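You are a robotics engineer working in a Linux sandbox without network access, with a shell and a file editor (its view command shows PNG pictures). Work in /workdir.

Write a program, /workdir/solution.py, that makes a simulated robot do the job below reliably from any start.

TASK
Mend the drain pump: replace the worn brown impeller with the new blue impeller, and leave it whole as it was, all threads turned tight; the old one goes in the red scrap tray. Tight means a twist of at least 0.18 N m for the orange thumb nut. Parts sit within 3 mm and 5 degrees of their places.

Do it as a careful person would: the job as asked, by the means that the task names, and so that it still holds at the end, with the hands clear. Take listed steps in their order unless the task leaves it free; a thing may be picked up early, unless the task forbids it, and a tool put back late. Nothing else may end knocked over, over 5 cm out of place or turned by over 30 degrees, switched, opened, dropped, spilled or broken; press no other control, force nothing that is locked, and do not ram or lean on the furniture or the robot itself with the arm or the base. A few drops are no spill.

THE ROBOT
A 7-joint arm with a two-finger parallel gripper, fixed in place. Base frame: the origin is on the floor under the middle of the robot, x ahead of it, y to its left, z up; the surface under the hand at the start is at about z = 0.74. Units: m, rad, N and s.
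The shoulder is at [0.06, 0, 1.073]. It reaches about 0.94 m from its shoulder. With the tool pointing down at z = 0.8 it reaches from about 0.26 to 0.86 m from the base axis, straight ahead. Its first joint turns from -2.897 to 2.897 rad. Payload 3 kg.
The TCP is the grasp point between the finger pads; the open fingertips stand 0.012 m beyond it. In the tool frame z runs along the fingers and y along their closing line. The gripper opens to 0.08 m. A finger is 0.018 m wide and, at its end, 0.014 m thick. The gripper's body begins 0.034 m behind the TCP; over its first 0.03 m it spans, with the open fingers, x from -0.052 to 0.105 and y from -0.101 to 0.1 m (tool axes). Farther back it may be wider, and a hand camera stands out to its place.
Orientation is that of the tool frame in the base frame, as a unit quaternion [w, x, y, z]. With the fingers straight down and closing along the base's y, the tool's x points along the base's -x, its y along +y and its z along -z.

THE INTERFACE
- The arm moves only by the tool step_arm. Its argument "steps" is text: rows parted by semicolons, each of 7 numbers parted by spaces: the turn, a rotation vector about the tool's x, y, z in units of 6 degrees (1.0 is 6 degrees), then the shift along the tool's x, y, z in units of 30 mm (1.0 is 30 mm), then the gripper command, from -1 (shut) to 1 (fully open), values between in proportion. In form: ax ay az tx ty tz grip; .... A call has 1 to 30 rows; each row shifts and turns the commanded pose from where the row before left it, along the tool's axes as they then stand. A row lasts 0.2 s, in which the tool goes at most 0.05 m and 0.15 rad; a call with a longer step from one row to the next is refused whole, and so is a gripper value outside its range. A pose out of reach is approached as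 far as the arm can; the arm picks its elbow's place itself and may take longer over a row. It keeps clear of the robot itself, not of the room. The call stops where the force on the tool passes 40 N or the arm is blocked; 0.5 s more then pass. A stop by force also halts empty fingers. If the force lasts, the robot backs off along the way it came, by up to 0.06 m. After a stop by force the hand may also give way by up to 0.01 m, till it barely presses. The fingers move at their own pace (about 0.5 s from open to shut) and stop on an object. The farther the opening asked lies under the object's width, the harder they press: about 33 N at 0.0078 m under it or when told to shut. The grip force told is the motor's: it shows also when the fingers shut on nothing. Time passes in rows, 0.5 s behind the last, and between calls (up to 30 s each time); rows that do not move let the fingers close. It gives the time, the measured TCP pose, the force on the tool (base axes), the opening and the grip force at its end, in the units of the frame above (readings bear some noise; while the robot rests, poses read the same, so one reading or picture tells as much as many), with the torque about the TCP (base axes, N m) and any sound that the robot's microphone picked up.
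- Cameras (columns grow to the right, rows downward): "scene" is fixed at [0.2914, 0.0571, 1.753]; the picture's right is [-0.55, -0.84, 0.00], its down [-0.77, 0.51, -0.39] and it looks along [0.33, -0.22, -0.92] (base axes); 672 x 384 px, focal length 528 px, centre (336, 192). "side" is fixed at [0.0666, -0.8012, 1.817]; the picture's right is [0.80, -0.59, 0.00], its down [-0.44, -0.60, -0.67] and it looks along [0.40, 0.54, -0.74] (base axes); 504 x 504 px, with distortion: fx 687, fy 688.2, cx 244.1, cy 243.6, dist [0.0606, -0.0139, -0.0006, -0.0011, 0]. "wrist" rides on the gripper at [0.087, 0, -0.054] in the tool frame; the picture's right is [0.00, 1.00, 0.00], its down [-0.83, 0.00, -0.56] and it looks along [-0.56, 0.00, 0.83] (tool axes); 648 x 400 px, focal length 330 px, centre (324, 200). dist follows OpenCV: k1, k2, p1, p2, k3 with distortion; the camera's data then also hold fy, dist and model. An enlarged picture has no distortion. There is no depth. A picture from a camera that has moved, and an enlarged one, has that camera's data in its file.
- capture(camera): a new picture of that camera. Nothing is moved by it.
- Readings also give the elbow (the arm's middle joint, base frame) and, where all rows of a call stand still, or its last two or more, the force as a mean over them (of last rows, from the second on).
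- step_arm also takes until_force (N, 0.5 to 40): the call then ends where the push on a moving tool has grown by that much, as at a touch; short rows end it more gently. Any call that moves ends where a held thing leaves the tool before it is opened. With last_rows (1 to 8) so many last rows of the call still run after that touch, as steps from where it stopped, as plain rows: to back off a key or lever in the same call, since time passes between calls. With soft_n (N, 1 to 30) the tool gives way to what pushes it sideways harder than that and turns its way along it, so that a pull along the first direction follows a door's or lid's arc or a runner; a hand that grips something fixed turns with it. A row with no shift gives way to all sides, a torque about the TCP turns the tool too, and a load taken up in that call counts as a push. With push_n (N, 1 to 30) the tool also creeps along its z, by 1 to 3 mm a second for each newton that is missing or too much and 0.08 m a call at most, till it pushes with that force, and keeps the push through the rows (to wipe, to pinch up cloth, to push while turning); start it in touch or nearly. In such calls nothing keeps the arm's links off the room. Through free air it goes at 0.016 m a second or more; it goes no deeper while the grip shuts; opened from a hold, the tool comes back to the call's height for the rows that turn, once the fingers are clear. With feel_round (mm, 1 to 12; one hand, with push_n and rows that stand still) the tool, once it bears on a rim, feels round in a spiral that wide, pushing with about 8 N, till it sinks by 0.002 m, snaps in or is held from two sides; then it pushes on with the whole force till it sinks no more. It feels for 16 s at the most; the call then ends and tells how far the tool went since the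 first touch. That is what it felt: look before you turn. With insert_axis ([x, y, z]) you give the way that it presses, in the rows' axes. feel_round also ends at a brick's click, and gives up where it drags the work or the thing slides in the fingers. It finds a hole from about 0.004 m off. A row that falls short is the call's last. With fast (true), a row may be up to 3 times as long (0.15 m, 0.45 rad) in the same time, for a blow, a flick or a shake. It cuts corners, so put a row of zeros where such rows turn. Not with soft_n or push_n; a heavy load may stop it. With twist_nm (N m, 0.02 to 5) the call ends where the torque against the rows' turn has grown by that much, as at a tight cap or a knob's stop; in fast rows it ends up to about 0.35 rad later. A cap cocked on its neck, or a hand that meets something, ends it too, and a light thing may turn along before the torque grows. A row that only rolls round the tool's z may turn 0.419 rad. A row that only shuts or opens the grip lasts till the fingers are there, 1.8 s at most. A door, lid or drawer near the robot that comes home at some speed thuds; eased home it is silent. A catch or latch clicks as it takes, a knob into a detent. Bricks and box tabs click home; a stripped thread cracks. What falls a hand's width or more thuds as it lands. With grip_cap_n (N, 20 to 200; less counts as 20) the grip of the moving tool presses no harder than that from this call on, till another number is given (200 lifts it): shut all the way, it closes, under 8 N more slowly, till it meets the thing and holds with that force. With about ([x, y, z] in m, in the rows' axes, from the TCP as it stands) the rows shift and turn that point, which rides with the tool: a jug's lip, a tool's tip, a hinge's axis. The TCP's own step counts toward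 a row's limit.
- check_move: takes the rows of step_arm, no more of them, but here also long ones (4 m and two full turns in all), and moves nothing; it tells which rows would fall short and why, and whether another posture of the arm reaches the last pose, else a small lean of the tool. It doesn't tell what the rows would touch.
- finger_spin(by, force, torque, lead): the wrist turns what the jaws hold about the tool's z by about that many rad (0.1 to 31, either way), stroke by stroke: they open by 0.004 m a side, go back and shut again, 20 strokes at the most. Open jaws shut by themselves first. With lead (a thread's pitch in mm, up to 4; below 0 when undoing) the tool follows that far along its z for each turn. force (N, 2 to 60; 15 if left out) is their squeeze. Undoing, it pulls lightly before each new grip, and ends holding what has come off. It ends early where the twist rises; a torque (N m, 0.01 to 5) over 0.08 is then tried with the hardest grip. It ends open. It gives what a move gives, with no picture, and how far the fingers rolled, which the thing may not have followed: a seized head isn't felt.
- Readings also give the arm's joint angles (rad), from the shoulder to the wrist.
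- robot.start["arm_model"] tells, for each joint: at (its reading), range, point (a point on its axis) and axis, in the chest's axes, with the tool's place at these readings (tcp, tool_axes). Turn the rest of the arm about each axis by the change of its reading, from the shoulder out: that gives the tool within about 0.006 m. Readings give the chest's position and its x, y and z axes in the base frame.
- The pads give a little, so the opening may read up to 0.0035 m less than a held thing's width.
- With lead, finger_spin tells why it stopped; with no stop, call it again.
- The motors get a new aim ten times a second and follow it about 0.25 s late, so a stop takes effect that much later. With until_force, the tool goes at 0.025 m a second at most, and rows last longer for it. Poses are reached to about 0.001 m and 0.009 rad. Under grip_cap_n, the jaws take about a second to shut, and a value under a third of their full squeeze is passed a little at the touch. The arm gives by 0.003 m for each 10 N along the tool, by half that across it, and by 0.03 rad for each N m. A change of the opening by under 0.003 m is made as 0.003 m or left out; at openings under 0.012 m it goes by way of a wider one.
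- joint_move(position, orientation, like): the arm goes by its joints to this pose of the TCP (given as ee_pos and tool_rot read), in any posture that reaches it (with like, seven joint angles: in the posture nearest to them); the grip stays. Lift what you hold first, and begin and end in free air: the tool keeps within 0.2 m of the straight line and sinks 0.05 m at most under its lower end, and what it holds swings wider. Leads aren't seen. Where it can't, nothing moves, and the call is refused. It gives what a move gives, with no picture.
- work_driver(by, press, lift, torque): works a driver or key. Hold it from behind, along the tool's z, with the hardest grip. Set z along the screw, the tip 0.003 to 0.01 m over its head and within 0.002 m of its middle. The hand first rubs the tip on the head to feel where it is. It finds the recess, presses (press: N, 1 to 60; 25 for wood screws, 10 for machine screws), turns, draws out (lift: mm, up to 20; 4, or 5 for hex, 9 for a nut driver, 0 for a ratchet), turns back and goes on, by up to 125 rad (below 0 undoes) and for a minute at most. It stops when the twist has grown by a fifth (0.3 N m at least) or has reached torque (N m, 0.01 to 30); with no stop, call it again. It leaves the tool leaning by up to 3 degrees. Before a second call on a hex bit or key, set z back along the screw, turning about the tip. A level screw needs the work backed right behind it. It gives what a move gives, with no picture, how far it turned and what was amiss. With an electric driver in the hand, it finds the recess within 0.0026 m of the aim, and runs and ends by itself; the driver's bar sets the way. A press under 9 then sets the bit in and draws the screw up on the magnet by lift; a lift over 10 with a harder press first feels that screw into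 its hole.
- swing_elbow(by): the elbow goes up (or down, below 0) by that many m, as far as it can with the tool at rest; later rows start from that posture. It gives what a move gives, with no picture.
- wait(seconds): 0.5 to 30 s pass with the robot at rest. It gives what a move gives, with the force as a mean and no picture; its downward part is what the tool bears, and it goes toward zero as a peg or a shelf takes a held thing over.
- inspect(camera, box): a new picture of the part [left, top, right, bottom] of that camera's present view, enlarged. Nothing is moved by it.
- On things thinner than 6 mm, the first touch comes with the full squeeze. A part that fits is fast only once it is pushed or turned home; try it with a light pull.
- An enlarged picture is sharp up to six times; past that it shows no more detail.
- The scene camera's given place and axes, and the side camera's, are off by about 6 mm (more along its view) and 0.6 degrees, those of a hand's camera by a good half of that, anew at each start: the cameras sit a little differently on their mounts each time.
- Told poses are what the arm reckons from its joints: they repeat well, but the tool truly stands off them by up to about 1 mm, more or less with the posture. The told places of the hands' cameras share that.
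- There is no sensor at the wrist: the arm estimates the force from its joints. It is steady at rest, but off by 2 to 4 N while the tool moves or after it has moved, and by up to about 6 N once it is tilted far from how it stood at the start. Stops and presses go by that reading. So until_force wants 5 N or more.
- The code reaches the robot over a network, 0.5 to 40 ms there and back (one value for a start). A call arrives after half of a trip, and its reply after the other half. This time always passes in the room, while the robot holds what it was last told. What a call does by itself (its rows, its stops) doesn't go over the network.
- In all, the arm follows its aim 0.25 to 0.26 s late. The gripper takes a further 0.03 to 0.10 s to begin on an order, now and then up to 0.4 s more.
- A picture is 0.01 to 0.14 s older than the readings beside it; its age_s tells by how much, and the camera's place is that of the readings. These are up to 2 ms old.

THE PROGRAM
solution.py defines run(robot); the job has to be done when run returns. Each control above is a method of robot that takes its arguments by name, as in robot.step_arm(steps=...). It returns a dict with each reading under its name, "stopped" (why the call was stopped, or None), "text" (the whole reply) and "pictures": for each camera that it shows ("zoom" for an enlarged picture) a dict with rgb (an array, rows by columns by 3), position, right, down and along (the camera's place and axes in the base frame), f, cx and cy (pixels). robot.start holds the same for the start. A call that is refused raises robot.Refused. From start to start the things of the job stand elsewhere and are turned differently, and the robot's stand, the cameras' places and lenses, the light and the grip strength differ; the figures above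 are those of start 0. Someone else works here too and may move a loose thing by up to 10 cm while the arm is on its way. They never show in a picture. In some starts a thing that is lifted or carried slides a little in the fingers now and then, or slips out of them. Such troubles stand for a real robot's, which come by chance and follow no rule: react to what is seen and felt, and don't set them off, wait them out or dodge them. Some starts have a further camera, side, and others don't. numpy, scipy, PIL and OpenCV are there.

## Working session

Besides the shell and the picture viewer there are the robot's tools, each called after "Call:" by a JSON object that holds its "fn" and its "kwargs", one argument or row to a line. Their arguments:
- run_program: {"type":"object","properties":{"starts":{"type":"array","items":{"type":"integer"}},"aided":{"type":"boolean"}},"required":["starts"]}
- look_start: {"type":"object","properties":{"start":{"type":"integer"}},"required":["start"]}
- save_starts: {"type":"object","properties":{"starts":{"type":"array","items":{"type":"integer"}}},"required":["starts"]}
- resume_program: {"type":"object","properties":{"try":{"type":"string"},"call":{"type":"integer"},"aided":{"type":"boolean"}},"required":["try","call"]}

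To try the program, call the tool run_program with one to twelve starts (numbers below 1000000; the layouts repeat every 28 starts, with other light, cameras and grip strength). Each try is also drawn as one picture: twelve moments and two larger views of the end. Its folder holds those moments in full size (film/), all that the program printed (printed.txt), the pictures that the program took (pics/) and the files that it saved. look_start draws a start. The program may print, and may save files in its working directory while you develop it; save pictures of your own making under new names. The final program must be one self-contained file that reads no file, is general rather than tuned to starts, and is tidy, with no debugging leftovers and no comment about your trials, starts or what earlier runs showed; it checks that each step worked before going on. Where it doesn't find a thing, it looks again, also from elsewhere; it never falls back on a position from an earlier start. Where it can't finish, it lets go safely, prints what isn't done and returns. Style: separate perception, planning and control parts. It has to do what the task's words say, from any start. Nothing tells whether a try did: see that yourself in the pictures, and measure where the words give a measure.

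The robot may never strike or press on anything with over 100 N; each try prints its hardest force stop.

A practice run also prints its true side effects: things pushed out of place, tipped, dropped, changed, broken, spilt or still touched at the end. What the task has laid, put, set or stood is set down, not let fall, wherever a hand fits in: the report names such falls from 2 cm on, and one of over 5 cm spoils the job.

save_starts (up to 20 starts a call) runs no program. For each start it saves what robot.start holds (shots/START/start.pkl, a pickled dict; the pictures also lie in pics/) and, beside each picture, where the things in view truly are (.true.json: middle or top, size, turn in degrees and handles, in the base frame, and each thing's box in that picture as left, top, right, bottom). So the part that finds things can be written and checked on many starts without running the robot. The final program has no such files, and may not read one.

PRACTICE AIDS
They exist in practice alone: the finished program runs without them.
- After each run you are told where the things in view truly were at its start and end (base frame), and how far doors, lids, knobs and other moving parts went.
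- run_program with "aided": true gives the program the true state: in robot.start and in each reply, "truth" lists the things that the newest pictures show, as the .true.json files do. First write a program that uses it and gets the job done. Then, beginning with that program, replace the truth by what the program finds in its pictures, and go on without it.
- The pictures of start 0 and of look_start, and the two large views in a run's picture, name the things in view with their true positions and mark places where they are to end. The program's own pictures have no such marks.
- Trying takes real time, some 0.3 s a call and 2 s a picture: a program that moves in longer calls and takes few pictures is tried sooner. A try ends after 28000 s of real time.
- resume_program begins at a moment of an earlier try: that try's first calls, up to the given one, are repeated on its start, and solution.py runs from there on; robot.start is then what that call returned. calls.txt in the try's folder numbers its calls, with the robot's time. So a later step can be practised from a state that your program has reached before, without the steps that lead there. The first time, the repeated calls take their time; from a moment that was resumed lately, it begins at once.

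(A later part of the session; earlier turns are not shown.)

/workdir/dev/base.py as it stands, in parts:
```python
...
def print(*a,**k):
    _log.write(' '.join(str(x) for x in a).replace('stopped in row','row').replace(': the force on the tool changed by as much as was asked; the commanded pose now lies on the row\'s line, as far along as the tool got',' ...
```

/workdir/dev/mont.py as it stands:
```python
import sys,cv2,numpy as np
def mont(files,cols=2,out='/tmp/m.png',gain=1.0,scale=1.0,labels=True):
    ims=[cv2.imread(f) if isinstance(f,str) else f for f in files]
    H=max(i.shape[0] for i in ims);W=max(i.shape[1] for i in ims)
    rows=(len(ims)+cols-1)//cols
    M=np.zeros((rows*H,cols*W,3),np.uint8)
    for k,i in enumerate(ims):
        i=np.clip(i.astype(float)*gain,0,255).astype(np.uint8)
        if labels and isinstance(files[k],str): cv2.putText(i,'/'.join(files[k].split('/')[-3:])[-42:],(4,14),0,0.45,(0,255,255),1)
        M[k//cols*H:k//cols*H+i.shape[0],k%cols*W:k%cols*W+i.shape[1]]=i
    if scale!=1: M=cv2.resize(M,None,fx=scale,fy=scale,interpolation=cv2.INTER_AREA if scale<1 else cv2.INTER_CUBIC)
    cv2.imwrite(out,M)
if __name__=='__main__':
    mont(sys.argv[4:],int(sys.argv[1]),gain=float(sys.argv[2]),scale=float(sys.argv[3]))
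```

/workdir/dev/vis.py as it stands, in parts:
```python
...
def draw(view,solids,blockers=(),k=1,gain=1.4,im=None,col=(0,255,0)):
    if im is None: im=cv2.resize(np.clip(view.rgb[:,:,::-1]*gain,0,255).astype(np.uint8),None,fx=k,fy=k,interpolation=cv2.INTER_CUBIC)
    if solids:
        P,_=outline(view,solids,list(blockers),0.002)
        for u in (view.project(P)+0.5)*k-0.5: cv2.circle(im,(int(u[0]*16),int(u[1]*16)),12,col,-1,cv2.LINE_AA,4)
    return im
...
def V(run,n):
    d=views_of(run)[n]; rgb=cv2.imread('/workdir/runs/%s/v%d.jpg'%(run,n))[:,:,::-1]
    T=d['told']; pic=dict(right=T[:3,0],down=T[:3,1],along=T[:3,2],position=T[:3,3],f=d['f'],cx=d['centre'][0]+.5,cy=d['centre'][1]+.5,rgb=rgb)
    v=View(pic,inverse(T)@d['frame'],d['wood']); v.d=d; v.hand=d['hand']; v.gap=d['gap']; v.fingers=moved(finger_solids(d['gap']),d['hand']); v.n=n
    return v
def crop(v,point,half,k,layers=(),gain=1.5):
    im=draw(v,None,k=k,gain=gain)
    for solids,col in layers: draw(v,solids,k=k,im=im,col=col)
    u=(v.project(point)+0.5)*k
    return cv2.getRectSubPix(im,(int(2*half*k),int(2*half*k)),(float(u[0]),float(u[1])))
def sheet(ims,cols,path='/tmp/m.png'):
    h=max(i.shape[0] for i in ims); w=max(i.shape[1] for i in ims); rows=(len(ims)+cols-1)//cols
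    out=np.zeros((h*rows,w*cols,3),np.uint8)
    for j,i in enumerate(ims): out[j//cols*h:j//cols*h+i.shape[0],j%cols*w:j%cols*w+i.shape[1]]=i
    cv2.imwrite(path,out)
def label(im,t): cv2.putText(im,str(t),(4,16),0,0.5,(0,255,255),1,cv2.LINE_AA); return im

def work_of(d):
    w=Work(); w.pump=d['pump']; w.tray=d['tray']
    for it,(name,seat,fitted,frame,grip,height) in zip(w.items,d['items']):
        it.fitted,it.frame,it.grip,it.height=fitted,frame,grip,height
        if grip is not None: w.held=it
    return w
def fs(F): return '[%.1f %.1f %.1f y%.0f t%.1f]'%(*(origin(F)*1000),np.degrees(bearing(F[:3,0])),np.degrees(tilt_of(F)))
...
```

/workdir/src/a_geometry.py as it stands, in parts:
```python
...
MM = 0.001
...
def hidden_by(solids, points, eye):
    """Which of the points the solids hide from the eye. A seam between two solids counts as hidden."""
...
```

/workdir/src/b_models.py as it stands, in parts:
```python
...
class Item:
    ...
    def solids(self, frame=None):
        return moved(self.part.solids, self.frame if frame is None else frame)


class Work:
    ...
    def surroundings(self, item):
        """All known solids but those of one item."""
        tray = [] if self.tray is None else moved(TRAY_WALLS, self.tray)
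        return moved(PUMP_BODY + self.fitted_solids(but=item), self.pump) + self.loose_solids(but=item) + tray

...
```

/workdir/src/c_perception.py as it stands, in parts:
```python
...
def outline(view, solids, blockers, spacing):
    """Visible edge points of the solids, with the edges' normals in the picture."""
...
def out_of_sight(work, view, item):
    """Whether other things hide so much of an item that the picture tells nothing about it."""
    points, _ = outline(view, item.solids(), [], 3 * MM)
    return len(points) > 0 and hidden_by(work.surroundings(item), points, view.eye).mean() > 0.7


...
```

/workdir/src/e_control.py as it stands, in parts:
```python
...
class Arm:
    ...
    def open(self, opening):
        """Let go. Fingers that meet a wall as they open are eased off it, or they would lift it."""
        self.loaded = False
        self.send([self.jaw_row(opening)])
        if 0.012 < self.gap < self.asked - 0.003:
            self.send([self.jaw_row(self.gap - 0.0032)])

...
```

View /workdir/runs/040_start66/film.png

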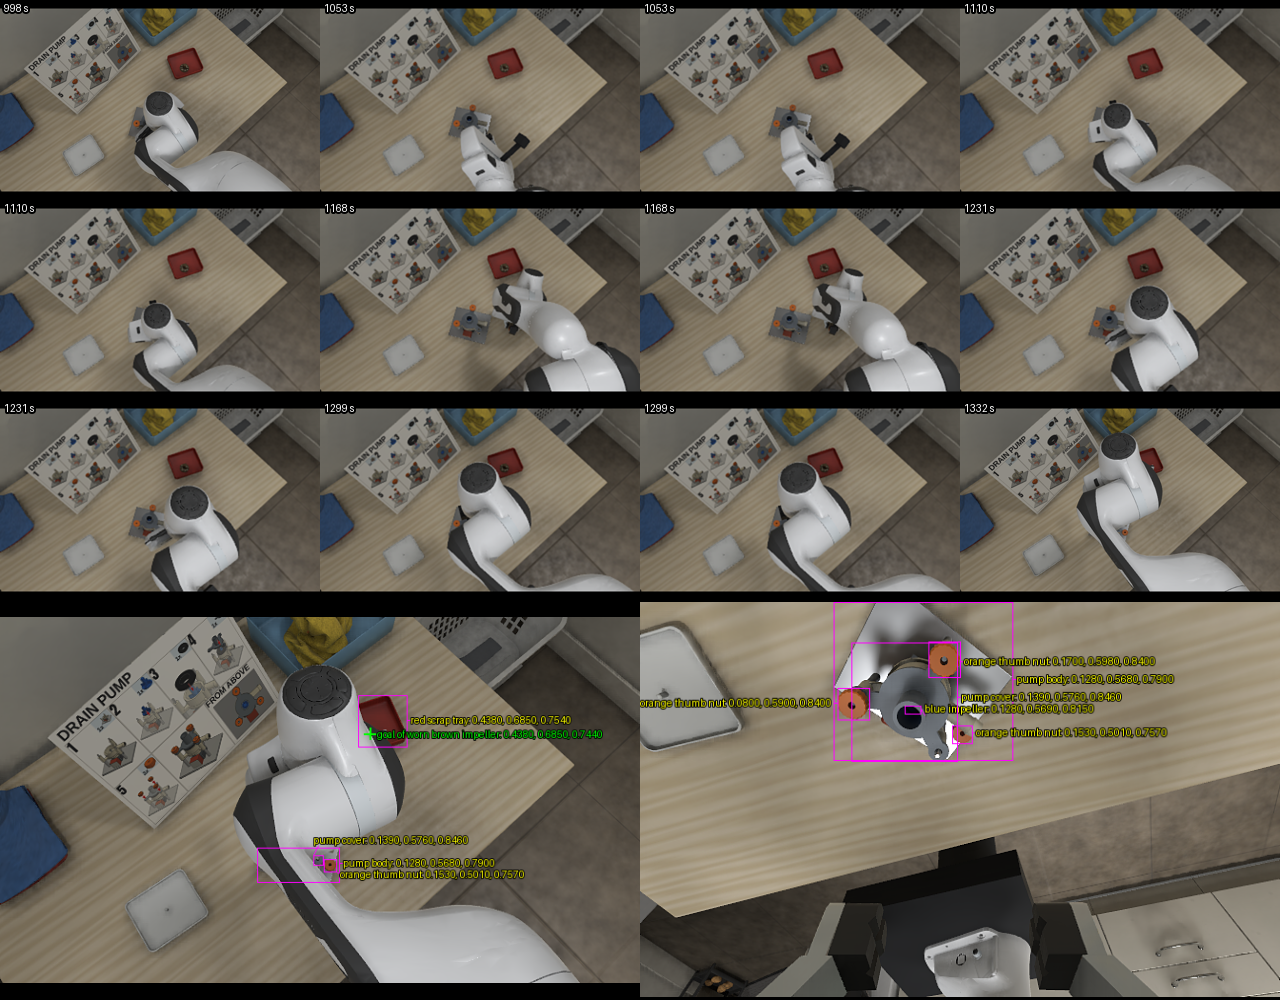

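```bash
cd /workdir; grep -n STOP runs/040_start66/log.txt | cut -c1-260; awk '$1>1038 && $1<1157' runs/040_start66/log.txt | cut -c1-200
```

```text
136:1167.3 c102     arm 14 {'until_force': 5} [0.2573, 0.4423, 0.7604] F [0.3, -0.3, -0.1] Mz -0.24 gap 0.0234 43.9 q567 [0.464, 1.096, 0.199] el 0.01 STOP stopped in row 14: the force on the tool changed by as much as was ask
1038.6 c29     arm 1  [0.1084, 0.4917, 0.9145] F [0.7, -0.3, 0.2] Mz -0.02 gap 0.0199 0.0 q567 [-0.045, 0.644, -2.67] el -0.01 
1038.6 c30    look 30 f330
1038.6 c30     track 35 [127.1 568.1 740.0 y-55.2 t0.0] e0.90 c0.97 0.2s
1038.6 c30    PUMP True [126.9 567.8 740.0 y-55.2 t0.0] [([0.128, 0.568, 0.79], -55.0, 0)]
1038.6 c31    look 31 f1031
1038.6 c31     track 3 [107.6 492.7 751.6 y-0.7 t2.9] e0.96 c0.75 0.0s
1038.6 c31    PLAN 0.041 ('at', array([0.1059, 0.4889, 0.7685]), 'lean 32 bend -0.57 wrist -1.2 cost -213') 0.3s
1041.4 c32     arm 7  [0.1073, 0.4913, 1.1204] F [-0.1, 1.5, -0.9] Mz -0.06 gap 0.0199 0.0 q567 [0.058, 1.18, -2.745] el 0.02 
1046.0 c33     arm 20  [0.1015, 0.4481, 1.1202] F [0.6, 0.8, -0.6] Mz -0.05 gap 0.0199 0.1 q567 [0.223, 1.197, -0.183] el 0.07 
1046.7 c34     arm 1  [0.1013, 0.4481, 1.1202] F [0.5, -0.2, 0.0] Mz -0.14 gap 0.0199 0.1 q567 [0.215, 1.201, -0.182] el 0.07 
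1047.5 c35     arm 1  [0.1027, 0.4483, 1.1204] F [-0.7, -0.3, -0.2] Mz -0.1 gap 0.0199 0.0 q567 [0.22, 1.204, -0.188] el 0.07 
1050.2 c36     arm 11  [0.1011, 0.4479, 1.12] F [0.4, 0.4, -0.9] Mz -0.12 gap 0.0199 0.1 q567 [-0.208, 0.576, -0.476] el 0.12 
1052.7 c37     arm 10  [0.1024, 0.4479, 1.119] F [-1.0, 1.0, -2.1] Mz -0.28 gap 0.0199 0.1 q567 [-0.661, -0.045, -0.857] el 0.17 
1054.9 c38     arm 8  [0.1034, 0.4482, 1.1204] F [-0.1, 1.7, -2.8] Mz -0.16 gap 0.0199 0.0 q567 [-1.014, -0.4, -1.365] el 0.15 
1060.2 c39     arm 24  [0.1044, 0.4897, 0.9758] F [-1.4, 1.3, -0.5] Mz -0.08 gap 0.0199 0.1 q567 [0.122, 0.047, 0.483] el 0.10 
1061.2 c40     arm 1  [0.1045, 0.4897, 0.9758] F [-1.2, 1.2, -0.4] Mz -0.07 gap 0.041 0.1 q567 [0.122, 0.045, 0.483] el 0.10 
1062.5 c41     arm 4  [0.0942, 0.4676, 0.8646] F [-1.3, 0.6, -0.9] Mz -0.13 gap 0.041 0.0 q567 [-0.021, -0.309, 0.719] el 0.12 
1066.5 c42     arm 15 {'until_force': 8} [0.0942, 0.468, 0.806] F [0.0, 1.5, -0.6] Mz -0.04 gap 0.041 0.0 q567 [0.262, -0.469, 0.499] el 0.11 
1069.4 c43     arm 12 {'until_force': 8} [0.1055, 0.4888, 0.7681] F [-1.6, 0.9, -1.6] Mz -0.06 gap 0.041 0.1 q567 [0.075, -0.513, 0.693] el 0.13 
1069.4 c44    look 44 f330
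1069.4 c44     track 3 [104.4 485.3 751.6 y-0.9 t2.9] e0.80 c0.35 0.1s
1069.4 c44     track 3 [104.3 485.1 751.6 y-0.9 t2.9] e0.78 c0.35 0.1s
1069.4 c44 !! SETBACK in reach_loose the thumb nut is not between the fingers [([0.17, 0.598, 0.84], 86.0, 0), ([0.08, 0.59, 0.84], 161.0, 0), ([0.108, 0.492, 0.757], -133.0, 0)]
1069.4 c44 > back_off 
1070.5 c45     arm 1  [0.1057, 0.4888, 0.768] F [-1.4, 0.6, -1.9] Mz -0.05 gap 0.041 0.0 q567 [0.075, -0.513, 0.693] el 0.12 
1072.0 c46     arm 5  [0.1048, 0.4891, 0.9155] F [-0.3, 0.7, -1.3] Mz -0.19 gap 0.041 0.1 q567 [0.436, -0.145, 0.262] el 0.10 
1077.3 c47     arm 24  [0.1016, 0.4482, 1.1196] F [-1.9, 2.0, -1.7] Mz -0.2 gap 0.041 0.0 q567 [-0.789, -0.36, -1.581] el 0.13 
1079.5 c48     arm 8  [0.1033, 0.448, 1.1201] F [-2.6, 1.7, -2.4] Mz -0.38 gap 0.041 0.0 q567 [-0.419, -0.052, -1.045] el 0.18 
1082.0 c49     arm 10  [0.1011, 0.4481, 1.1203] F [0.4, 1.9, -2.0] Mz -0.19 gap 0.041 0.2 q567 [-0.063, 0.567, -0.588] el 0.15 
1084.8 c50     arm 11  [0.1021, 0.4478, 1.12] F [0.0, 1.2, 0.0] Mz -0.07 gap 0.041 0.0 q567 [0.272, 1.206, -0.22] el 0.08 
1084.8 c50 > hold_straight thumb nut
1084.8 c50 > locate thumb nut
1084.8 c50 > examine thumb nut
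1085.8 c51     arm swing_elbow {'by': 0.3} [0.1022, 0.448, 1.1198] F [-0.1, 0.9, 0.2] Mz -0.02 gap 0.041 0.1 q567 [0.187, 1.187, -0.152] el 0.06 
1088.5 c52     arm 11  [0.0431, 0.4803, 1.12] F [0.6, -0.2, -0.2] Mz -0.11 gap 0.041 0.0 q567 [0.264, 1.213, 1.314] el 0.08 
1089.5 c53     arm 2  [0.0428, 0.4792, 1.0804] F [-0.2, 1.4, -0.5] Mz -0.08 gap 0.041 0.1 q567 [0.269, 1.094, 1.323] el 0.08 
1090.2 c54     arm 1  [0.0427, 0.4797, 1.0794] F [0.1, 0.3, -0.7] Mz -0.06 gap 0.041 0.0 q567 [0.258, 1.096, 1.321] el 0.07 
1090.2 c55    look 55 f541
1093.0 c56     arm 11  [0.0994, 0.4236, 1.0797] F [-0.4, -0.3, -0.5] Mz -0.13 gap 0.041 0.1 q567 [0.22, 1.094, -0.187] el 0.06 
1093.7 c57     arm 1  [0.0987, 0.423, 1.0797] F [-0.2, -0.3, -1.1] Mz -0.05 gap 0.041 0.2 q567 [0.22, 1.096, -0.182] el 0.07 
1093.7 c58    look 58 f541
1096.5 c59     arm 11  [0.1641, 0.4749, 1.0799] F [-0.9, 0.0, -0.5] Mz -0.09 gap 0.041 0.0 q567 [0.056, 1.077, -1.665] el 0.02 
1097.2 c60     arm 1  [0.166, 0.475, 1.0802] F [0.2, -0.1, -0.5] Mz -0.01 gap 0.041 0.1 q567 [0.065, 1.072, -1.674] el 0.02 
1097.2 c61    look 61 f541
1100.0 c62     arm 11  [0.1181, 0.5448, 1.0804] F [1.4, 0.1, 0.3] Mz -0.14 gap 0.041 0.1 q567 [-0.002, 1.096, -3.025] el 0.00 
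1100.8 c63     arm 1  [0.1185, 0.5444, 1.0802] F [0.9, -0.7, -0.2] Mz -0.07 gap 0.041 0.0 q567 [0.009, 1.089, -3.019] el 0.00 
1100.8 c64    look 64 f543
1100.8 c64     in_any_pose thumb nut [106.8 491.8 751.3 y0.4 t6.4] e0.79 c0.59 5.2s
1100.8 c64 EXAMINE thumb nut True [106.8 491.8 751.3 y0.4 t6.4] [([0.17, 0.598, 0.84], 86.0, 0), ([0.08, 0.59, 0.84], 161.0, 0), ([0.108, 0.492, 0.757], -133.0, 0)]
1100.8 c64 > pick_up thumb nut
1100.8 c64 > reach_loose thumb nut
1100.8 c64    PLAN 0.041 ('at', array([0.106 , 0.4861, 0.7709]), 'lean 34 bend -0.65 wrist 1.9 cost -178') 0.4s
1107.8 c65     arm 3  [0.1082, 0.4916, 1.08] F [-0.2, 0.4, -0.1] Mz -0.14 gap 0.041 0.1 q567 [0.056, 1.08, -2.728] el 0.02 
1109.5 c66     arm 5  [0.107, 0.4924, 0.9152] F [0.2, 1.3, -0.5] Mz -0.06 gap 0.041 0.1 q567 [-0.054, 0.646, -2.656] el -0.01 
1110.3 c67     arm 1  [0.1082, 0.4908, 0.9148] F [1.3, -1.2, -0.4] Mz -0.11 gap 0.041 0.0 q567 [-0.052, 0.644, -2.651] el -0.01 
1110.3 c68    look 68 f330
1110.3 c68     track 35 [127.0 568.2 740.0 y-55.1 t0.0] e0.92 c0.96 0.2s
1110.3 c68    PUMP True [126.7 568.2 740.0 y-54.8 t0.0] [([0.128, 0.568, 0.79], -55.0, 0)]
1110.3 c69    look 69 f1039
1110.3 c69     track 3 [106.0 492.3 751.3 y1.0 t6.4] e0.89 c0.70 0.0s
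1110.3 c69    PLAN 0.041 ('at', array([0.1052, 0.4866, 0.7709]), 'lean 34 bend -0.65 wrist 1.9 cost -178') 0.4s
1113.2 c70     arm 7  [0.1089, 0.4897, 1.1203] F [-0.4, 0.7, -1.3] Mz -0.01 gap 0.041 0.1 q567 [0.058, 1.175, -2.737] el 0.02 
1117.7 c71     arm 20  [0.1017, 0.4492, 1.1202] F [-0.2, 0.7, -0.1] Mz -0.2 gap 0.041 0.0 q567 [0.216, 1.196, -0.173] el 0.07 
1118.5 c72     arm 1  [0.1012, 0.4476, 1.1202] F [-0.1, 0.0, -2.2] Mz -0.11 gap 0.041 0.1 q567 [0.218, 1.197, -0.185] el 0.07 
1119.2 c73     arm 1  [0.102, 0.4485, 1.12] F [-0.6, 0.1, 0.4] Mz -0.03 gap 0.041 0.1 q567 [0.216, 1.197, -0.176] el 0.07 
1121.9 c74     arm 11  [0.1018, 0.4476, 1.1195] F [0.2, 0.7, -0.4] Mz -0.14 gap 0.041 0.0 q567 [-0.22, 0.578, -0.471] el 0.12 
1124.6 c75     arm 10  [0.1017, 0.4487, 1.1201] F [-2.2, 0.5, -2.4] Mz -0.3 gap 0.041 0.0 q567 [-0.67, -0.044, -0.85] el 0.17 
1127.0 c76     arm 9  [0.1016, 0.4474, 1.1201] F [-1.6, 1.2, -1.7] Mz -0.23 gap 0.041 0.0 q567 [-1.028, -0.4, -1.363] el 0.14 
1129.0 c77     arm 6  [0.1045, 0.487, 0.9746] F [-1.9, 0.3, -1.6] Mz -0.12 gap 0.041 0.1 q567 [-1.072, 0.033, -1.749] el 0.01 
1129.7 c78     arm 1  [0.1047, 0.487, 0.9748] F [-2.0, 0.3, -1.6] Mz -0.11 gap 0.041 0.1 q567 [-1.072, 0.031, -1.747] el 0.01 
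1131.1 c79     arm 4  [0.096, 0.4629, 0.866] F [-2.1, 0.3, -0.7] Mz -0.1 gap 0.041 0.0 q567 [-2.192, 0.213, -0.681] el -0.05 
1134.6 c80     arm 15 {'until_force': 8} [0.0964, 0.462, 0.8096] F [-1.5, 0.6, -0.6] Mz -0.1 gap 0.041 0.0 q567 [-2.339, 0.361, -0.599] el -0.09 
1137.5 c81     arm 12 {'until_force': 8} [0.1051, 0.4864, 0.77] F [-0.3, 0.2, -0.6] Mz 0.04 gap 0.041 0.0 q567 [-2.388, 0.429, -0.625] el -0.11 
1137.5 c82    look 82 f330
1138.8 c83     arm 3  [0.1056, 0.4868, 0.7708] F [-0.6, -0.6, -0.3] Mz -0.01 gap 0.041 0.1 q567 [-2.379, 0.438, -0.634] el -0.11 
1140.0 c84     arm 3  [0.1043, 0.4866, 0.7712] F [-1.5, 1.1, -1.5] Mz -0.06 gap 0.041 0.0 q567 [-2.393, 0.44, -0.618] el -0.11 
1141.1 c85     arm 3  [0.1059, 0.4865, 0.7708] F [-0.4, -0.1, -1.0] Mz 0.04 gap 0.041 0.1 q567 [-2.396, 0.428, -0.625] el -0.11 
1142.3 c86     arm 3  [0.1057, 0.4865, 0.7708] F [-1.2, 0.7, -1.2] Mz -0.04 gap 0.041 0.0 q567 [-2.388, 0.433, -0.623] el -0.11 
1142.3 c86 > lift thumb nut
1143.2 c87     arm 1 {'grip_cap_n': 200} [0.1057, 0.4865, 0.7708] F [-0.9, 0.5, -1.4] Mz -0.01 gap 0.0238 43.9 q567 [-2.388, 0.433, -0.623] el -0.11 
1144.8 c88     arm 5 {'until_force': 7} [0.1046, 0.4864, 0.7787] F [-1.0, 0.6, -2.2] Mz -0.23 gap 0.0239 44.1 q567 [-2.368, 0.417, -0.632] el -0.11 
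1145.5 c89     arm 1  [0.1058, 0.4863, 0.7991] F [-0.6, 0.7, -2.6] Mz -0.02 gap 0.0239 43.5 q567 [-2.323, 0.372, -0.656] el -0.10 
1146.8 c90     arm 4  [0.1061, 0.487, 0.9146] F [-0.7, 0.9, -2.2] Mz -0.13 gap 0.0239 43.9 q567 [-1.819, 0.106, -1.063] el -0.03 
1148.6 c91     arm 6  [0.1019, 0.4476, 1.1205] F [-0.8, 1.8, -2.8] Mz -0.2 gap 0.0239 44.3 q567 [-2.288, -0.052, -0.206] el 0.05 
1151.3 c92     arm 8  [0.1007, 0.4485, 1.1194] F [-0.5, 1.7, -2.1] Mz -0.2 gap 0.0239 43.6 q567 [-1.501, 0.33, -0.271] el 0.04 
1153.8 c93     arm 10  [0.102, 0.4481, 1.1197] F [1.3, 2.0, -0.9] Mz -0.09 gap 0.0239 44.2 q567 [-0.728, 0.73, -0.106] el 0.02 
1156.5 c94     arm 11  [0.1024, 0.4485, 1.1202] F [1.0, -0.2, -0.5] Mz -0.09 gap 0.0239 44.0 q567 [0.002, 1.173, -0.009] el -0.00 
1156.5 c95    look 95 f330
1156.5 c95    LOAD thumb nut True [ 4.01 -1.16  3.75] tilt [33.7 -0.7] 
1156.5 c95 > park thumb nut
1156.5 c95 > set_down thumb nut
1156.5 c96    look 96 f330
1156.5 c96    LOAD thumb nut True [ 4.   -1.35  3.71] tilt [33.7 -0.8] 
1156.5 c96    PLAN 0.033 ('at', array([0.2569, 0.4415, 0.7592]), 'lean 34 bend 0.97 wrist -1.4 cost 12') 0.1s
```

```bash
cd /workdir; cat src/b_models.py; cat dev/vis.py
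```

```text
# =============================================================================
# Models
# =============================================================================

STUD_ANGLES = np.radians([90, 210, 330])
STUD_CIRCLE = 52 * MM
STUD_TIP = 101 * MM
EAR_WIDTH = 21 * MM
PUMP_TOP = 125 * MM
TRAY_FLOOR, TRAY_HEIGHT = 4 * MM, 31 * MM
SUPPORTS = np.array([0, TRAY_FLOOR, 8 * MM])     # heights of the table, a tray's floor and the base plate
TRAY_INSIDE = np.array([128, 108]) * MM

PUMP_BODY = [
    Box((-80, -65, 0), (80, 65, 8), "top"),                         # base plate
    Box((-17.4, -55.4, 10), (17.4, -30, 39), "top"),                # coil
    Box((-14, -52, 38), (14, -36, 39), colour="red"),
    Box((-24, -29, 8), (24, 24, 38)),                               # motor
    Tube(34, 50, 56.6, show="bottom"),                              # flange
    Tube(30.9, 56.6, 78.4, 25.2, show="top mouth sides"),           # housing
    Box((25, -11, 54), (78, 11, 76)),                               # outlet
] + around([
    Tube(4.9, 8, 50, x=52, show="sides"),                           # leg
    Tube(7.5, 50, 87, x=52),                                        # post
    Tube(2.7, 87, 101, x=52, show="top sides"),                     # stud
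    Box((28, -2, 52), (46, 2, 72)),                                 # web
], STUD_ANGLES)

TRAY_WALLS = around([Box((64, -57, -4), (67, 57, 27)), Box((-67, 54, -4), (67, 57, 27))], [0, np.pi])


@dataclass(frozen=True, eq=False)
class Part:
    """A kind of loose part. Its frame is at the middle of its foot, with z along its axis."""
    name: str
    colour: str
    solids: list
    radius: float
    height: float
    symmetry: int       # it looks the same so many times in a turn; 0 if it is round
    seat: float         # height of its foot above the table when it is fitted
    entry: float        # height at which its foot meets the pump when it is lowered
    grip: float         # height of the TCP above its foot
    waist: float        # height of the middle of the cylinder by which it is gripped
    width: float        # of that cylinder
    opening: float      # of the jaws round it
    squeeze: float      # opening asked for to hold it
    give: float = 0.0   # how much narrower it may be in the jaws

    @property
    def middle(self):
        return 0.45 * self.height * UP

    @property
    def core(self):
        """The solids that are round about its axis."""
        return [solid for solid in self.solids if isinstance(solid, Tube) and not origin(solid.place).any()]


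def impeller(name, colour):
    solids = [Tube(22, 0, 2.5, show="top bottom", colour=colour),
              Tube(7, 2.5, 33.7, show="top sides", colour=colour)]
    solids += around([Box((6, -1.25, 2.5), (21.5, 1.25, 12.3), "top")], np.arange(4) * np.pi / 2)
    return Part(name, colour, solids, radius=0.022, height=0.034, symmetry=4, seat=0.0575, entry=0.079,
                grip=0.0355, waist=0.027, width=0.014, opening=0.026, squeeze=0.0)


WORN = impeller("worn impeller", "brown")
SPARE = impeller("new impeller", "blue")
RING = Part("seal ring", "black",
            [Tube(28.8, 6, 15, 14.9, show="top bottom sides mouth", colour="black"),
             Tube(24.3, 0, 6, 14.9, show="bottom outlet", colour="black")],
            radius=0.029, height=0.015, symmetry=0, seat=0.072, entry=0.079,
            grip=0.0205, waist=0.0105, width=0.0576, opening=0.070, squeeze=0.042, give=0.016)
COVER = Part("cover", "grey",
             [Tube(33, 0, 5, 10.25, show="top bottom", colour="grey"),
              Tube(14, 5, 38, 10.25, show="top sides mouth", colour="grey")]
             + around([Tube(10.5, 0, 5, 3.7, x=52, show="top bottom mouth outlet", colour="grey"),
                       Box((30, -8, 0), (46, 8, 5), "top")], STUD_ANGLES),
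             radius=0.063, height=0.038, symmetry=3, seat=0.087, entry=STUD_TIP,
             grip=0.026, waist=0.026, width=0.028, opening=0.045, squeeze=0.0, give=0.007)
NUT = Part("thumb nut", "orange",
           [Tube(12.63, 5.85, 14.9, 3.16, show="top bottom", colour="orange"),
            Tube(11.73, 14.9, 16, 3.16, show="top mouth", colour="orange"),
            Tube(6.9, 0, 5.85, 3.16, show="bottom")],
           radius=0.013, height=0.016, symmetry=0, seat=0.0924, entry=STUD_TIP,
           grip=0.018, waist=0.011, width=0.0253, opening=0.033, squeeze=0.0)

THREAD_PITCH = 1 * MM
THREAD_LENGTH = 6 * MM      # a nut that is off its thread stands so high on the stud's plain end


def finger_solids(gap):
    """The fingers in the tool frame."""
    inner = gap / 2 / MM
    return [solid for side in (-1, 1) for solid in (
        Box((-9.5, side * (inner + 0.5), -12), (9.5, side * (inner + 16), 12)),
        Box((-11, side * (inner + 3), -34), (11, side * (inner + 28), -6)))]


FINGERTIP = 12 * MM     # beyond the TCP
PALM = [
    Box((-22, -103, -50), (22, 103, -33)),                          # the gripper's body, which widens upwards
    Box((-27, -103, -72), (27, 103, -50)),
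    Box((-33, -105, -145), (33, 105, -72)),
    Box((-53, -17, -84), (-27, 17, -43)),                           # box at its back
    Box((33, -7, -100), (73, 7, -68)),                              # stalk
    Box((73, -15, -85), (112, 15, -46)),                            # camera
]
NECK = [Tube(52, -250, -108)]


@dataclass(eq=False)
class Item:
    """One loose part and what is known of it."""
    part: Part
    seat: np.ndarray            # its place in the pump's frame
    fitted: bool = True
    height: float = 0.0         # above its seat, while it is fitted
    frame: np.ndarray = None    # where it was last seen; None if it has to be sought
    near: np.ndarray = None     # where it went missing
    grip: np.ndarray = None     # its place in the tool frame when it was last held

    @property
    def name(self):
        return self.part.name

    @property
    def middle(self):
        return apply(self.frame, self.part.middle)

    def solids(self, frame=None):
        return moved(self.part.solids, self.frame if frame is None else frame)


class Work:
    """What is known of the things on the table."""

    def __init__(self):
        self.nuts = [Item(NUT, pose(STUD_CIRCLE * ray(angle) + NUT.seat * UP)) for angle in STUD_ANGLES]
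        self.cover, self.ring, self.worn = (Item(part, pose(part.seat * UP)) for part in (COVER, RING, WORN))
        self.spare = Item(SPARE, pose(SPARE.seat * UP), fitted=False)
        self.items = self.nuts + [self.cover, self.ring, self.worn, self.spare]
        self.pump = self.tray = self.held = None

    def seat(self, item):
        return self.pump @ item.seat

    def fitted_solids(self, parts=(NUT, COVER, RING, WORN, SPARE), but=None):
        """The fitted parts of these kinds, in the pump's frame."""
        return [solid for item in self.items if item.fitted and item.part in parts and item is not but
                for solid in item.solids(shifted(item.seat, item.height * UP))]

    def pump_model(self):
        return PUMP_BODY + self.fitted_solids((NUT, COVER, RING))

    def loose(self, but=None):
        return [item for item in self.items
                if not item.fitted and item.frame is not None and item not in (but, self.held)]

    def loose_solids(self, but=None):
        return [solid for item in self.loose(but) for solid in item.solids()]

    def load_solids(self, hand):
        return self.held.solids(hand @ self.held.grip) if self.held else []

    def surroundings(self, item):
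        """All known solids but those of one item."""
        tray = [] if self.tray is None else moved(TRAY_WALLS, self.tray)
        return moved(PUMP_BODY + self.fitted_solids(but=item), self.pump) + self.loose_solids(but=item) + tray

    def twins(self, item):
        """Middles of the other items of the same kind."""
        return [apply(self.seat(other), other.part.middle) if other.fitted else other.middle for other in self.items
                if other.part is item.part and other is not item and (other.fitted or other.frame is not None)]

    def lose(self, item, near):
        item.fitted, item.frame, item.near = False, None, near
        if self.held is item:
            self.held = None

    def in_tray(self, item):
        x, y, z = apply(inverse(self.tray), item.middle)
        return bool(np.all(np.abs([x, y]) < TRAY_INSIDE / 2 - 0.012) and z < 0.022)


import pickle,json,glob,sys,time
sys.path.insert(0,'/workdir/dev')
for _f in sorted(glob.glob('/workdir/src/[a-f]_*.py')): exec(compile(open(_f).read(),_f,'exec'))
from mont import mont
np.set_printoptions(precision=2,suppress=True,linewidth=200)
def load(f,C=np.eye(4),wood=USUAL_WOOD):
    p=pickle.load(open('/workdir/runs/'+f+'.pkl','rb')); v=View(p,C,wood); v.pic=p
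    if 'rot' in p:
        q=p['rot']; v.hand=pose(p['ee'],Rotation.from_quat([*q[1:],q[0]]).as_matrix()); v.fingers=moved(finger_solids(p['gap']),v.hand)
    return v
def tru(v,name): return sorted([t for t in v.pic['truth'] if name in t['name'] and 'centre' in t],key=lambda t:np.linalg.norm(np.array(t['centre'])-v.pic['ee']))
def draw(view,solids,blockers=(),k=1,gain=1.4,im=None,col=(0,255,0)):
    if im is None: im=cv2.resize(np.clip(view.rgb[:,:,::-1]*gain,0,255).astype(np.uint8),None,fx=k,fy=k,interpolation=cv2.INTER_CUBIC)
    if solids:
        P,_=outline(view,solids,list(blockers),0.002)
        for u in (view.project(P)+0.5)*k-0.5: cv2.circle(im,(int(u[0]*16),int(u[1]*16)),12,col,-1,cv2.LINE_AA,4)
    return im
def items0(): return [new_item(RING),new_item(COVER)]+[new_item(NUT,a) for a in STUD_ANGLES]
def model_of(items): return PUMP_BODY+[s for i in items for s in i.solids(i.seat)]

_VC={}
def views_of(run):
    if run not in _VC: _VC[run]={d['n']:d for d in pickle.load(open('/workdir/runs/%s/views.pkl'%run,'rb'))}
    return _VC[run]
def V(run,n):
    d=views_of(run)[n]; rgb=cv2.imread('/workdir/runs/%s/v%d.jpg'%(run,n))[:,:,::-1]
    T=d['told']; pic=dict(right=T[:3,0],down=T[:3,1],along=T[:3,2],position=T[:3,3],f=d['f'],cx=d['centre'][0]+.5,cy=d['centre'][1]+.5,rgb=rgb)
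    v=View(pic,inverse(T)@d['frame'],d['wood']); v.d=d; v.hand=d['hand']; v.gap=d['gap']; v.fingers=moved(finger_solids(d['gap']),d['hand']); v.n=n
    return v
def crop(v,point,half,k,layers=(),gain=1.5):
    im=draw(v,None,k=k,gain=gain)
    for solids,col in layers: draw(v,solids,k=k,im=im,col=col)
    u=(v.project(point)+0.5)*k
    return cv2.getRectSubPix(im,(int(2*half*k),int(2*half*k)),(float(u[0]),float(u[1])))
def sheet(ims,cols,path='/tmp/m.png'):
    h=max(i.shape[0] for i in ims); w=max(i.shape[1] for i in ims); rows=(len(ims)+cols-1)//cols
    out=np.zeros((h*rows,w*cols,3),np.uint8)
    for j,i in enumerate(ims): out[j//cols*h:j//cols*h+i.shape[0],j%cols*w:j%cols*w+i.shape[1]]=i
    cv2.imwrite(path,out)
def label(im,t): cv2.putText(im,str(t),(4,16),0,0.5,(0,255,255),1,cv2.LINE_AA); return im

def work_of(d):
    w=Work(); w.pump=d['pump']; w.tray=d['tray']
    for it,(name,seat,fitted,frame,grip,height) in zip(w.items,d['items']):
        it.fitted,it.frame,it.grip,it.height=fitted,frame,grip,height
        if grip is not None: w.held=it
    return w
def fs(F): return '[%.1f %.1f %.1f y%.0f t%.1f]'%(*(origin(F)*1000),np.degrees(bearing(F[:3,0])),np.degrees(tilt_of(F)))
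import re
def exviews(run,c):
    L=open(f'runs/{run}/log.txt').read().split('\n'); i=next(k for k,l in enumerate(L) if f'c{c} EXAMINE' in l); j=i
    while '> examine' not in L[j]: j-=1
    return [V(run,int(re.search(r'look (\d+)',x).group(1))) for x in L[j:i] if ' look ' in x]
```

```bash
cd /workdir; sed -n 290,572p src/c_perception.py
```

```text
def track(view, model, frame, span, blockers=(), symmetry=0):
    """A model that lies near a known pose, at the same height and tilt."""
    fit = refine([view], model, frame, ON_TABLE, blockers)
    if fit.edges < 0.8:
        start = scan([view], model, spins(frame, symmetry), level_shifts(span), blockers)
        fit = best_of([fit, refine([view], model, start, ON_TABLE, blockers)])
    return fit


def on_seat(view, part, seat, blockers):
    """A part that is on the axis of its seat, but may stand higher or askew."""
    shifts = lattice([0.0], [0.0], spread(0, 0.01, 2 * MM))
    start = scan([view], part.solids, spins(seat, part.symmetry), shifts, blockers)
    free = freedom((0.0004, 0.0004, 0.003), (0.02, 0.02, 0.1))
    return best_of(refine([view], part.solids, frame, free, blockers) for frame in (seat, start))


def in_fingers(view, model, frame, hand):
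    """A held model, which may have slid along the pads or swung between them.

    One picture tells the distance only roughly, so the known place across the fingers is kept
    unless the model has plainly moved.
    """
    axes = hand[:3, :3]
    fit = refine([view], model, frame, freedom((0.0002, 0.0005, 0.003), (0.015, 0.02, 0.03), axes))
    stayed = fit.good and np.linalg.norm(origin(fit.frame) - origin(frame)) < 1.5 * MM
    if stayed and fit.edges > 0.8:
        return fit
    free = freedom((0.002, 0.0005, 0.003), (0.015, 0.05, 0.03), axes)
    shifts = lattice(spread(-0.008, 0.008, 2 * MM), [0.0], spread(-0.004, 0.012, 2 * MM)) @ axes.T
    frames = [turned(frame, angle * axes[:, 1], origin(hand)) for angle in spread(-0.6, 0.6, 0.15)]
    slid = best_of(refine([view], model, start, free) for start in (fit.frame, scan([view], model, frames, shifts)))
    return fit if stayed and fit.score > slid.score - 0.1 else slid


def attitudes(step=0.35):
    """Rotations that point an axis every way."""
    return [turn(tilt * ray(angle)) for tilt in spread(0, np.pi, step)
            for angle in np.linspace(0, 2 * np.pi, 1 + int(2 * np.pi * np.sin(tilt) / step), endpoint=False)]


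def coloured_places(views, part, centre, twins):
    """Places round a centre that have the part's colour in all the views, but for one in which they may be hidden."""
    size = min(part.radius, 0.03)
    across = spread(-SEARCH_SPAN, SEARCH_SPAN, np.clip(size / 5, 3 * MM, 5 * MM))
    places = at_height(centre, TABLE) + lattice(across, across, spread(0.006, 0.14, across[1] - across[0]))
    shares = []
    for view in views:
        box = int(1.4 * size * view.scale(centre))
        pixels = view.project(places)
        shares.append(view.sample(cv2.blur(np.float32(view.mask(part.colour)), (box, box)), pixels)
                      * view.inside(pixels))
    shares = np.sort(shares, 0)[1]
    for twin in twins:
        shares[np.linalg.norm(places - twin, axis=1) < 1.7 * part.radius] = 0
    best = np.argsort(-shares)[:8000]
    return places[best[shares[best] > max(0.12, 0.35 * shares.max())]]


def judge_singly(views, model, frame, blockers):
    """Like judge, but from afar: each picture may be a pixel or two out, and the worst one does not count."""
    fits = [refine([view], model, frame, freedom((0.001, 0.001, 0), axes=view.frame[:3, :3]), blockers, REACHES[2:])
            for view in views]
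    fits = sorted(fits, key=lambda fit: fit.edges)[1:]
    return Fit(frame, np.mean([fit.edges for fit in fits]), np.mean([fit.colour for fit in fits]))


def clearance(part, frame):
    """Height of a part's lowest point above the table."""
    return apply(frame, surface_of(part.solids, 3 * MM))[:, 2].min() - TABLE


def in_any_pose(views, part, places, blockers):
    """A part that lies any way up with its middle at one of the places."""
    def fit_from(frame):
        return refine(views, part.solids, frame, ANY_WAY, blockers, WIDE_REACHES)

    def merit(fit):
        """Heights are rough from afar, so a pose may reach a little into the table."""
        depth = max(-clearance(part, fit.frame), 0)
        return fit.score - 15 * depth - 10 * (depth > 8 * MM)

    centre = np.median(places, 0)
    frames = [pose(centre, rotation) @ pose(-part.middle) for rotation in attitudes()]
    scores = sum(ratings(view, part.core, frames, places - centre, [], 2 * MM) for view in views)
    nudges = lattice(*[spread(-0.004, 0.004, 2 * MM)] * 3)
    fits = []
    for index in np.argsort(-scores.max(1))[:10]:
        frame = shifted(frames[index], places[np.argmax(scores[index])] - centre)
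        fits.append(fit_from(scan(views, part.solids, spins(frame, part.symmetry, 0.15), nudges, blockers, 2 * MM)))
    fit = max(fits, key=merit)
    overturned = turned(fit.frame, np.pi * fit.frame[:3, 0], apply(fit.frame, part.waist * UP))
    fit = max(fit, fit_from(overturned), key=merit)
    if merit(fit) < 0:
        return None
    if fit.good:
        return fit
    fit = judge_singly(views, part.solids, fit.frame, blockers)
    return fit if fit.good and fit.edges > 0.72 else None


def levelled(frame):
    """The frame set exactly upright on a support if it is nearly so."""
    height = min(TABLE + SUPPORTS, key=lambda height: abs(height - frame[2, 3]))
    if tilt_of(frame) > 0.06 or abs(height - frame[2, 3]) > 2 * MM:
        return frame
    return pose(at_height(origin(frame), height)) @ spin(bearing(frame[:3, 0]))


def rough_offsets(views, model, frame):
    """The level shift of a model and the shift of the camera on its mount that best explain each view's own fit."""
    shifts = lattice(*[spread(-0.021, 0.021, 3 * MM)] * 3)
    fits = [refine([view], model, scan([view], model, [frame], shifts, blur=2 * MM), ANY_HEIGHT) for view in views]
    effects = np.vstack([np.c_[np.eye(3, 2), -view.frame[:3, :3]] for view in views])
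    offsets = np.linalg.lstsq(effects, np.ravel([origin(fit.frame) - origin(frame) for fit in fits]), rcond=None)[0]
    return np.r_[offsets[:2], 0], offsets[2:]


def calibrate(views, model, frame):
    """The error in the hand camera's told place, and the pose of a model, from several views of it."""
    free = freedom((0.01, 0.01, 0.0003), (0, 0, 0.2))
    mount = freedom((0.004, 0.004, 0.005), (0.008, 0.008, 0.008))
    model_shift, camera_shift = rough_offsets(views, model, frame)
    first_frame, first_correction = shifted(frame, model_shift), pose(camera_shift)
    frame, correction, state = first_frame, first_correction, np.zeros(12)
    for reach in WIDE_REACHES[2:]:
        rows = []
        for view in views:
            view.frame = view.told @ correction
            points, ways, misses, clarity = match_edges(view, moved(model, frame), [], reach)
            axes = view.frame[:3, :3]
            rows.append((np.c_[np.c_[ways, np.cross(points - origin(frame), ways)] @ free.T,
                               -np.c_[ways @ axes, np.cross(points - view.eye, ways) @ axes] @ mount.T],
                         misses, clarity))
        state += robust_step(*(np.concatenate(column) for column in zip(*rows)), reach, state)
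        frame, correction = twisted(first_frame, state[:6] @ free), twisted(first_correction, state[6:] @ mount)
    return correction, frame


def wood_colour(view, middle):
    """The colour of the table round a point on it."""
    points = np.array([middle + radius * ray(angle) for radius in (0.12, 0.14, 0.16)
                       for angle in spread(0, 2 * np.pi, 0.05)])
    pixels = view.project(points[view.sees(points, [])])
    return np.median(view.sample(view.hues, pixels), 0)


def bare_table(view):
    """Where the picture shows the table's top. The floor has a like hue, but is darker and beyond an edge."""
    sharp = ndimage.binary_dilation(np.linalg.norm(np.gradient(view.tone.mean(2)), axis=0) > 0.055)
    labels, count = ndimage.label(view.mask("wood") & ~sharp)
    regions = np.arange(count + 1)
    light = ndimage.mean(view.hues[..., 2], labels, regions) - view.wood[2]
    table = (regions > 0) & (np.bincount(labels.ravel()) > 1500) & (light > -0.45)
    return ndimage.binary_closing(table[labels], iterations=2)


def scrap_tray(view):
    """The frame of the red tray's floor, with x along its length, if the picture shows all of it."""
    _, labels, stats, middles = cv2.connectedComponentsWithStats(view.mask("red").astype(np.uint8))
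    for label in 1 + np.argsort(-stats[1:, cv2.CC_STAT_AREA])[:4]:
        hull = cv2.convexHull(cv2.findNonZero((labels == label).astype(np.uint8)))[:, 0]
        covered = cv2.fillConvexPoly(np.zeros(labels.shape, np.uint8), hull, 1) > 0
        plan = view.ground(middles[label], TABLE) + level_shifts(0.13, 1.5 * MM)
        for height in (0, TRAY_HEIGHT):
            plan = plan[view.sample(covered, view.project(plan + height * UP))]
        if len(plan) < 100 or not view.inside(hull, 1).all():
            continue
        middle, sides, angle = cv2.minAreaRect(plan[:, :2].astype(np.float32))
        if 0.1 < min(sides) < 0.13 and 0.12 < max(sides) < 0.15:
            yaw = np.radians(angle) + (np.pi / 2 if sides[1] > sides[0] else 0)
            return pose(at_height(middle, TABLE + TRAY_FLOOR)) @ spin(yaw)
    return None


def see_pump(work, view):
    """Bring the pump's pose up to date. The cover and the ring have play, so they only guide the fit."""
    blockers = work.load_solids(view.hand) + work.loose_solids()
    fit = track(view, work.pump_model(), work.pump, 0.01, blockers)
    if fit.edges < 0.58:
        return False
    blockers += moved(work.fitted_solids((COVER, RING, WORN, SPARE)), fit.frame)
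    model = PUMP_BODY + work.fitted_solids((NUT,))
    work.pump = refine([view], model, fit.frame, ON_TABLE, blockers, REACHES[2:]).frame
    return True


def see_seated(work, view, item):
    """Whether an item stands straight over its seat; if so, its height is noted."""
    seat = work.seat(item)
    fit = on_seat(view, item.part, seat, work.surroundings(item))
    if not fit.good or flat_distance(origin(fit.frame), origin(seat)) > 2 * MM or tilt_of(fit.frame) > 0.06:
        return False
    item.fitted, item.height = True, fit.frame[2, 3] - seat[2, 3]
    item.frame = pose(origin(fit.frame)) @ spin(bearing(fit.frame[:3, 0]))
    return True


def see_between_fingers(work, view, item):
    """Place a fitted item more finely from close by, keeping the height that was seen from above."""
    free = freedom((0.001, 0.001, 0.0001), (0, 0, 0.05))
    fit = refine([view], item.part.solids, item.frame, free, work.surroundings(item), REACHES[1:])
    if fit.good:
        item.frame = fit.frame
    return fit.good


def out_of_sight(work, view, item):
    """Whether other things hide so much of an item that the picture tells nothing about it."""
    points, _ = outline(view, item.solids(), [], 3 * MM)
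    return len(points) > 0 and hidden_by(work.surroundings(item), points, view.eye).mean() > 0.7


def see_loose(work, view, item, span):
    """Bring a loose item's pose up to date; returns False if the picture shows that it is not there."""
    if out_of_sight(work, view, item):
        return True
    fit = track(view, item.part.solids, item.frame, span, work.surroundings(item), item.part.symmetry)
    if fit.good:
        item.frame = fit.frame
    return fit.good


def see_standing(work, view, item, point):
    """Whether an item stands upright near a point. One picture does not tell whether it is in a tray."""
    start = pose(at_height(point, TABLE + TRAY_FLOOR / 2))
    fit = track(view, item.part.solids, start, 0.015, work.surroundings(item), item.part.symmetry)
    if fit.good and fit.edges > 0.7:
        item.frame = fit.frame
    return item.frame is not None


def see_on_approach(work, above, close, item):
    """Place a loose item between the fingers. Together with the picture from above, its height shows too."""
    if not see_loose(work, close, item, 0.005):
        return False
    fit = refine([above, close], item.part.solids, item.frame, ANY_HEIGHT, work.surroundings(item), WIDE_REACHES[2:])
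    if fit.edges > 0.7 and not any(out_of_sight(work, view, item) for view in (above, close)):
        item.frame = levelled(fit.frame)
    return see_loose(work, close, item, 0.005)


def see_load(work, view):
    """Bring the held item's place in the fingers up to date."""
    item = work.held
    solids = item.part.solids
    if item.part is RING:
        squash = np.diag([1, min(1, view.gap / item.part.width), 1, 1])
        solids = moved(solids, inverse(item.grip) @ squash @ item.grip)
    fit = in_fingers(view, solids, view.hand @ item.grip, view.hand)
    if fit.good:
        item.grip = inverse(view.hand) @ fit.frame
    return fit.good


def see_bare(work, view, place, colour):
    """Whether a place for the held item shows the ground's colour. Mere slivers tell nothing against it."""
    radius = work.held.part.radius + 0.006
    offsets = level_shifts(radius, 3 * MM)
    points = place + offsets[np.linalg.norm(offsets, axis=1) <= radius]
    load = [solid for shift in lattice(*[[-2 * MM, 2 * MM]] * 3) for solid in work.load_solids(view.hand @ pose(shift))]
    seen = view.sees(points, load + work.surroundings(work.held))
    return seen.mean() < 0.25 or view.sample(view.mask(colour), view.project(points[seen])).mean() > 0.8


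def see_anywhere(work, views, item, centre):
    """Find an item near a point in whatever pose, from views from several sides."""
    places = coloured_places(views, item.part, centre, work.twins(item))
    fit = in_any_pose(views, item.part, places, work.surroundings(item)) if len(places) else None
    if fit:
        gap = clearance(item.part, fit.frame)
        item.frame = levelled(shifted(fit.frame, -gap * UP) if gap < 3 * MM else fit.frame)
    return bool(fit)


def candidates(work, view, item):
    """Patches of an item's colour and size that are not its twins."""
    part = item.part
    area = np.pi * part.radius ** 2
    return [point for point in blobs(view, part.colour, TABLE + part.middle[2], 0.12 * area, 3 * area)
            if all(flat_distance(view.ground(view.project(point), twin[2]), twin) > 0.012 for twin in work.twins(item))]
```

```bash
cd /workdir; cat > /tmp/a.py <<'EOF'
exec(open('/workdir/dev/vis.py').read())
run='040_start66'
ims=[]
for n in (44,82):
    v=V(run,n); w=work_of(v.d); it=w.nuts[2]
    ims.append(label(draw(v,None,k=1),n)); ims.append(crop(v,it.middle,50,4,[(it.solids(),(0,255,0))]))
    print(fs(it.frame),[ (f[0],fs(f[2])) for f in v.d['fits']], out_of_sight(w,v,it))
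    points,_=outline(v,it.solids(),[],3*MM); print(hidden_by(w.surroundings(it),points,v.eye).mean(), len(points))
sheet(ims,2)
EOF
python3 /tmp/a.py
```

```text
[107.6 492.7 751.6 y-1 t2.9] [('track', '[104.4 485.3 751.6 y-1 t2.9]'), ('track', '[104.3 485.1 751.6 y-1 t2.9]')] False
0.0 54
[106.0 492.3 751.3 y1 t6.4] [] True
0.821917808219178 73
```

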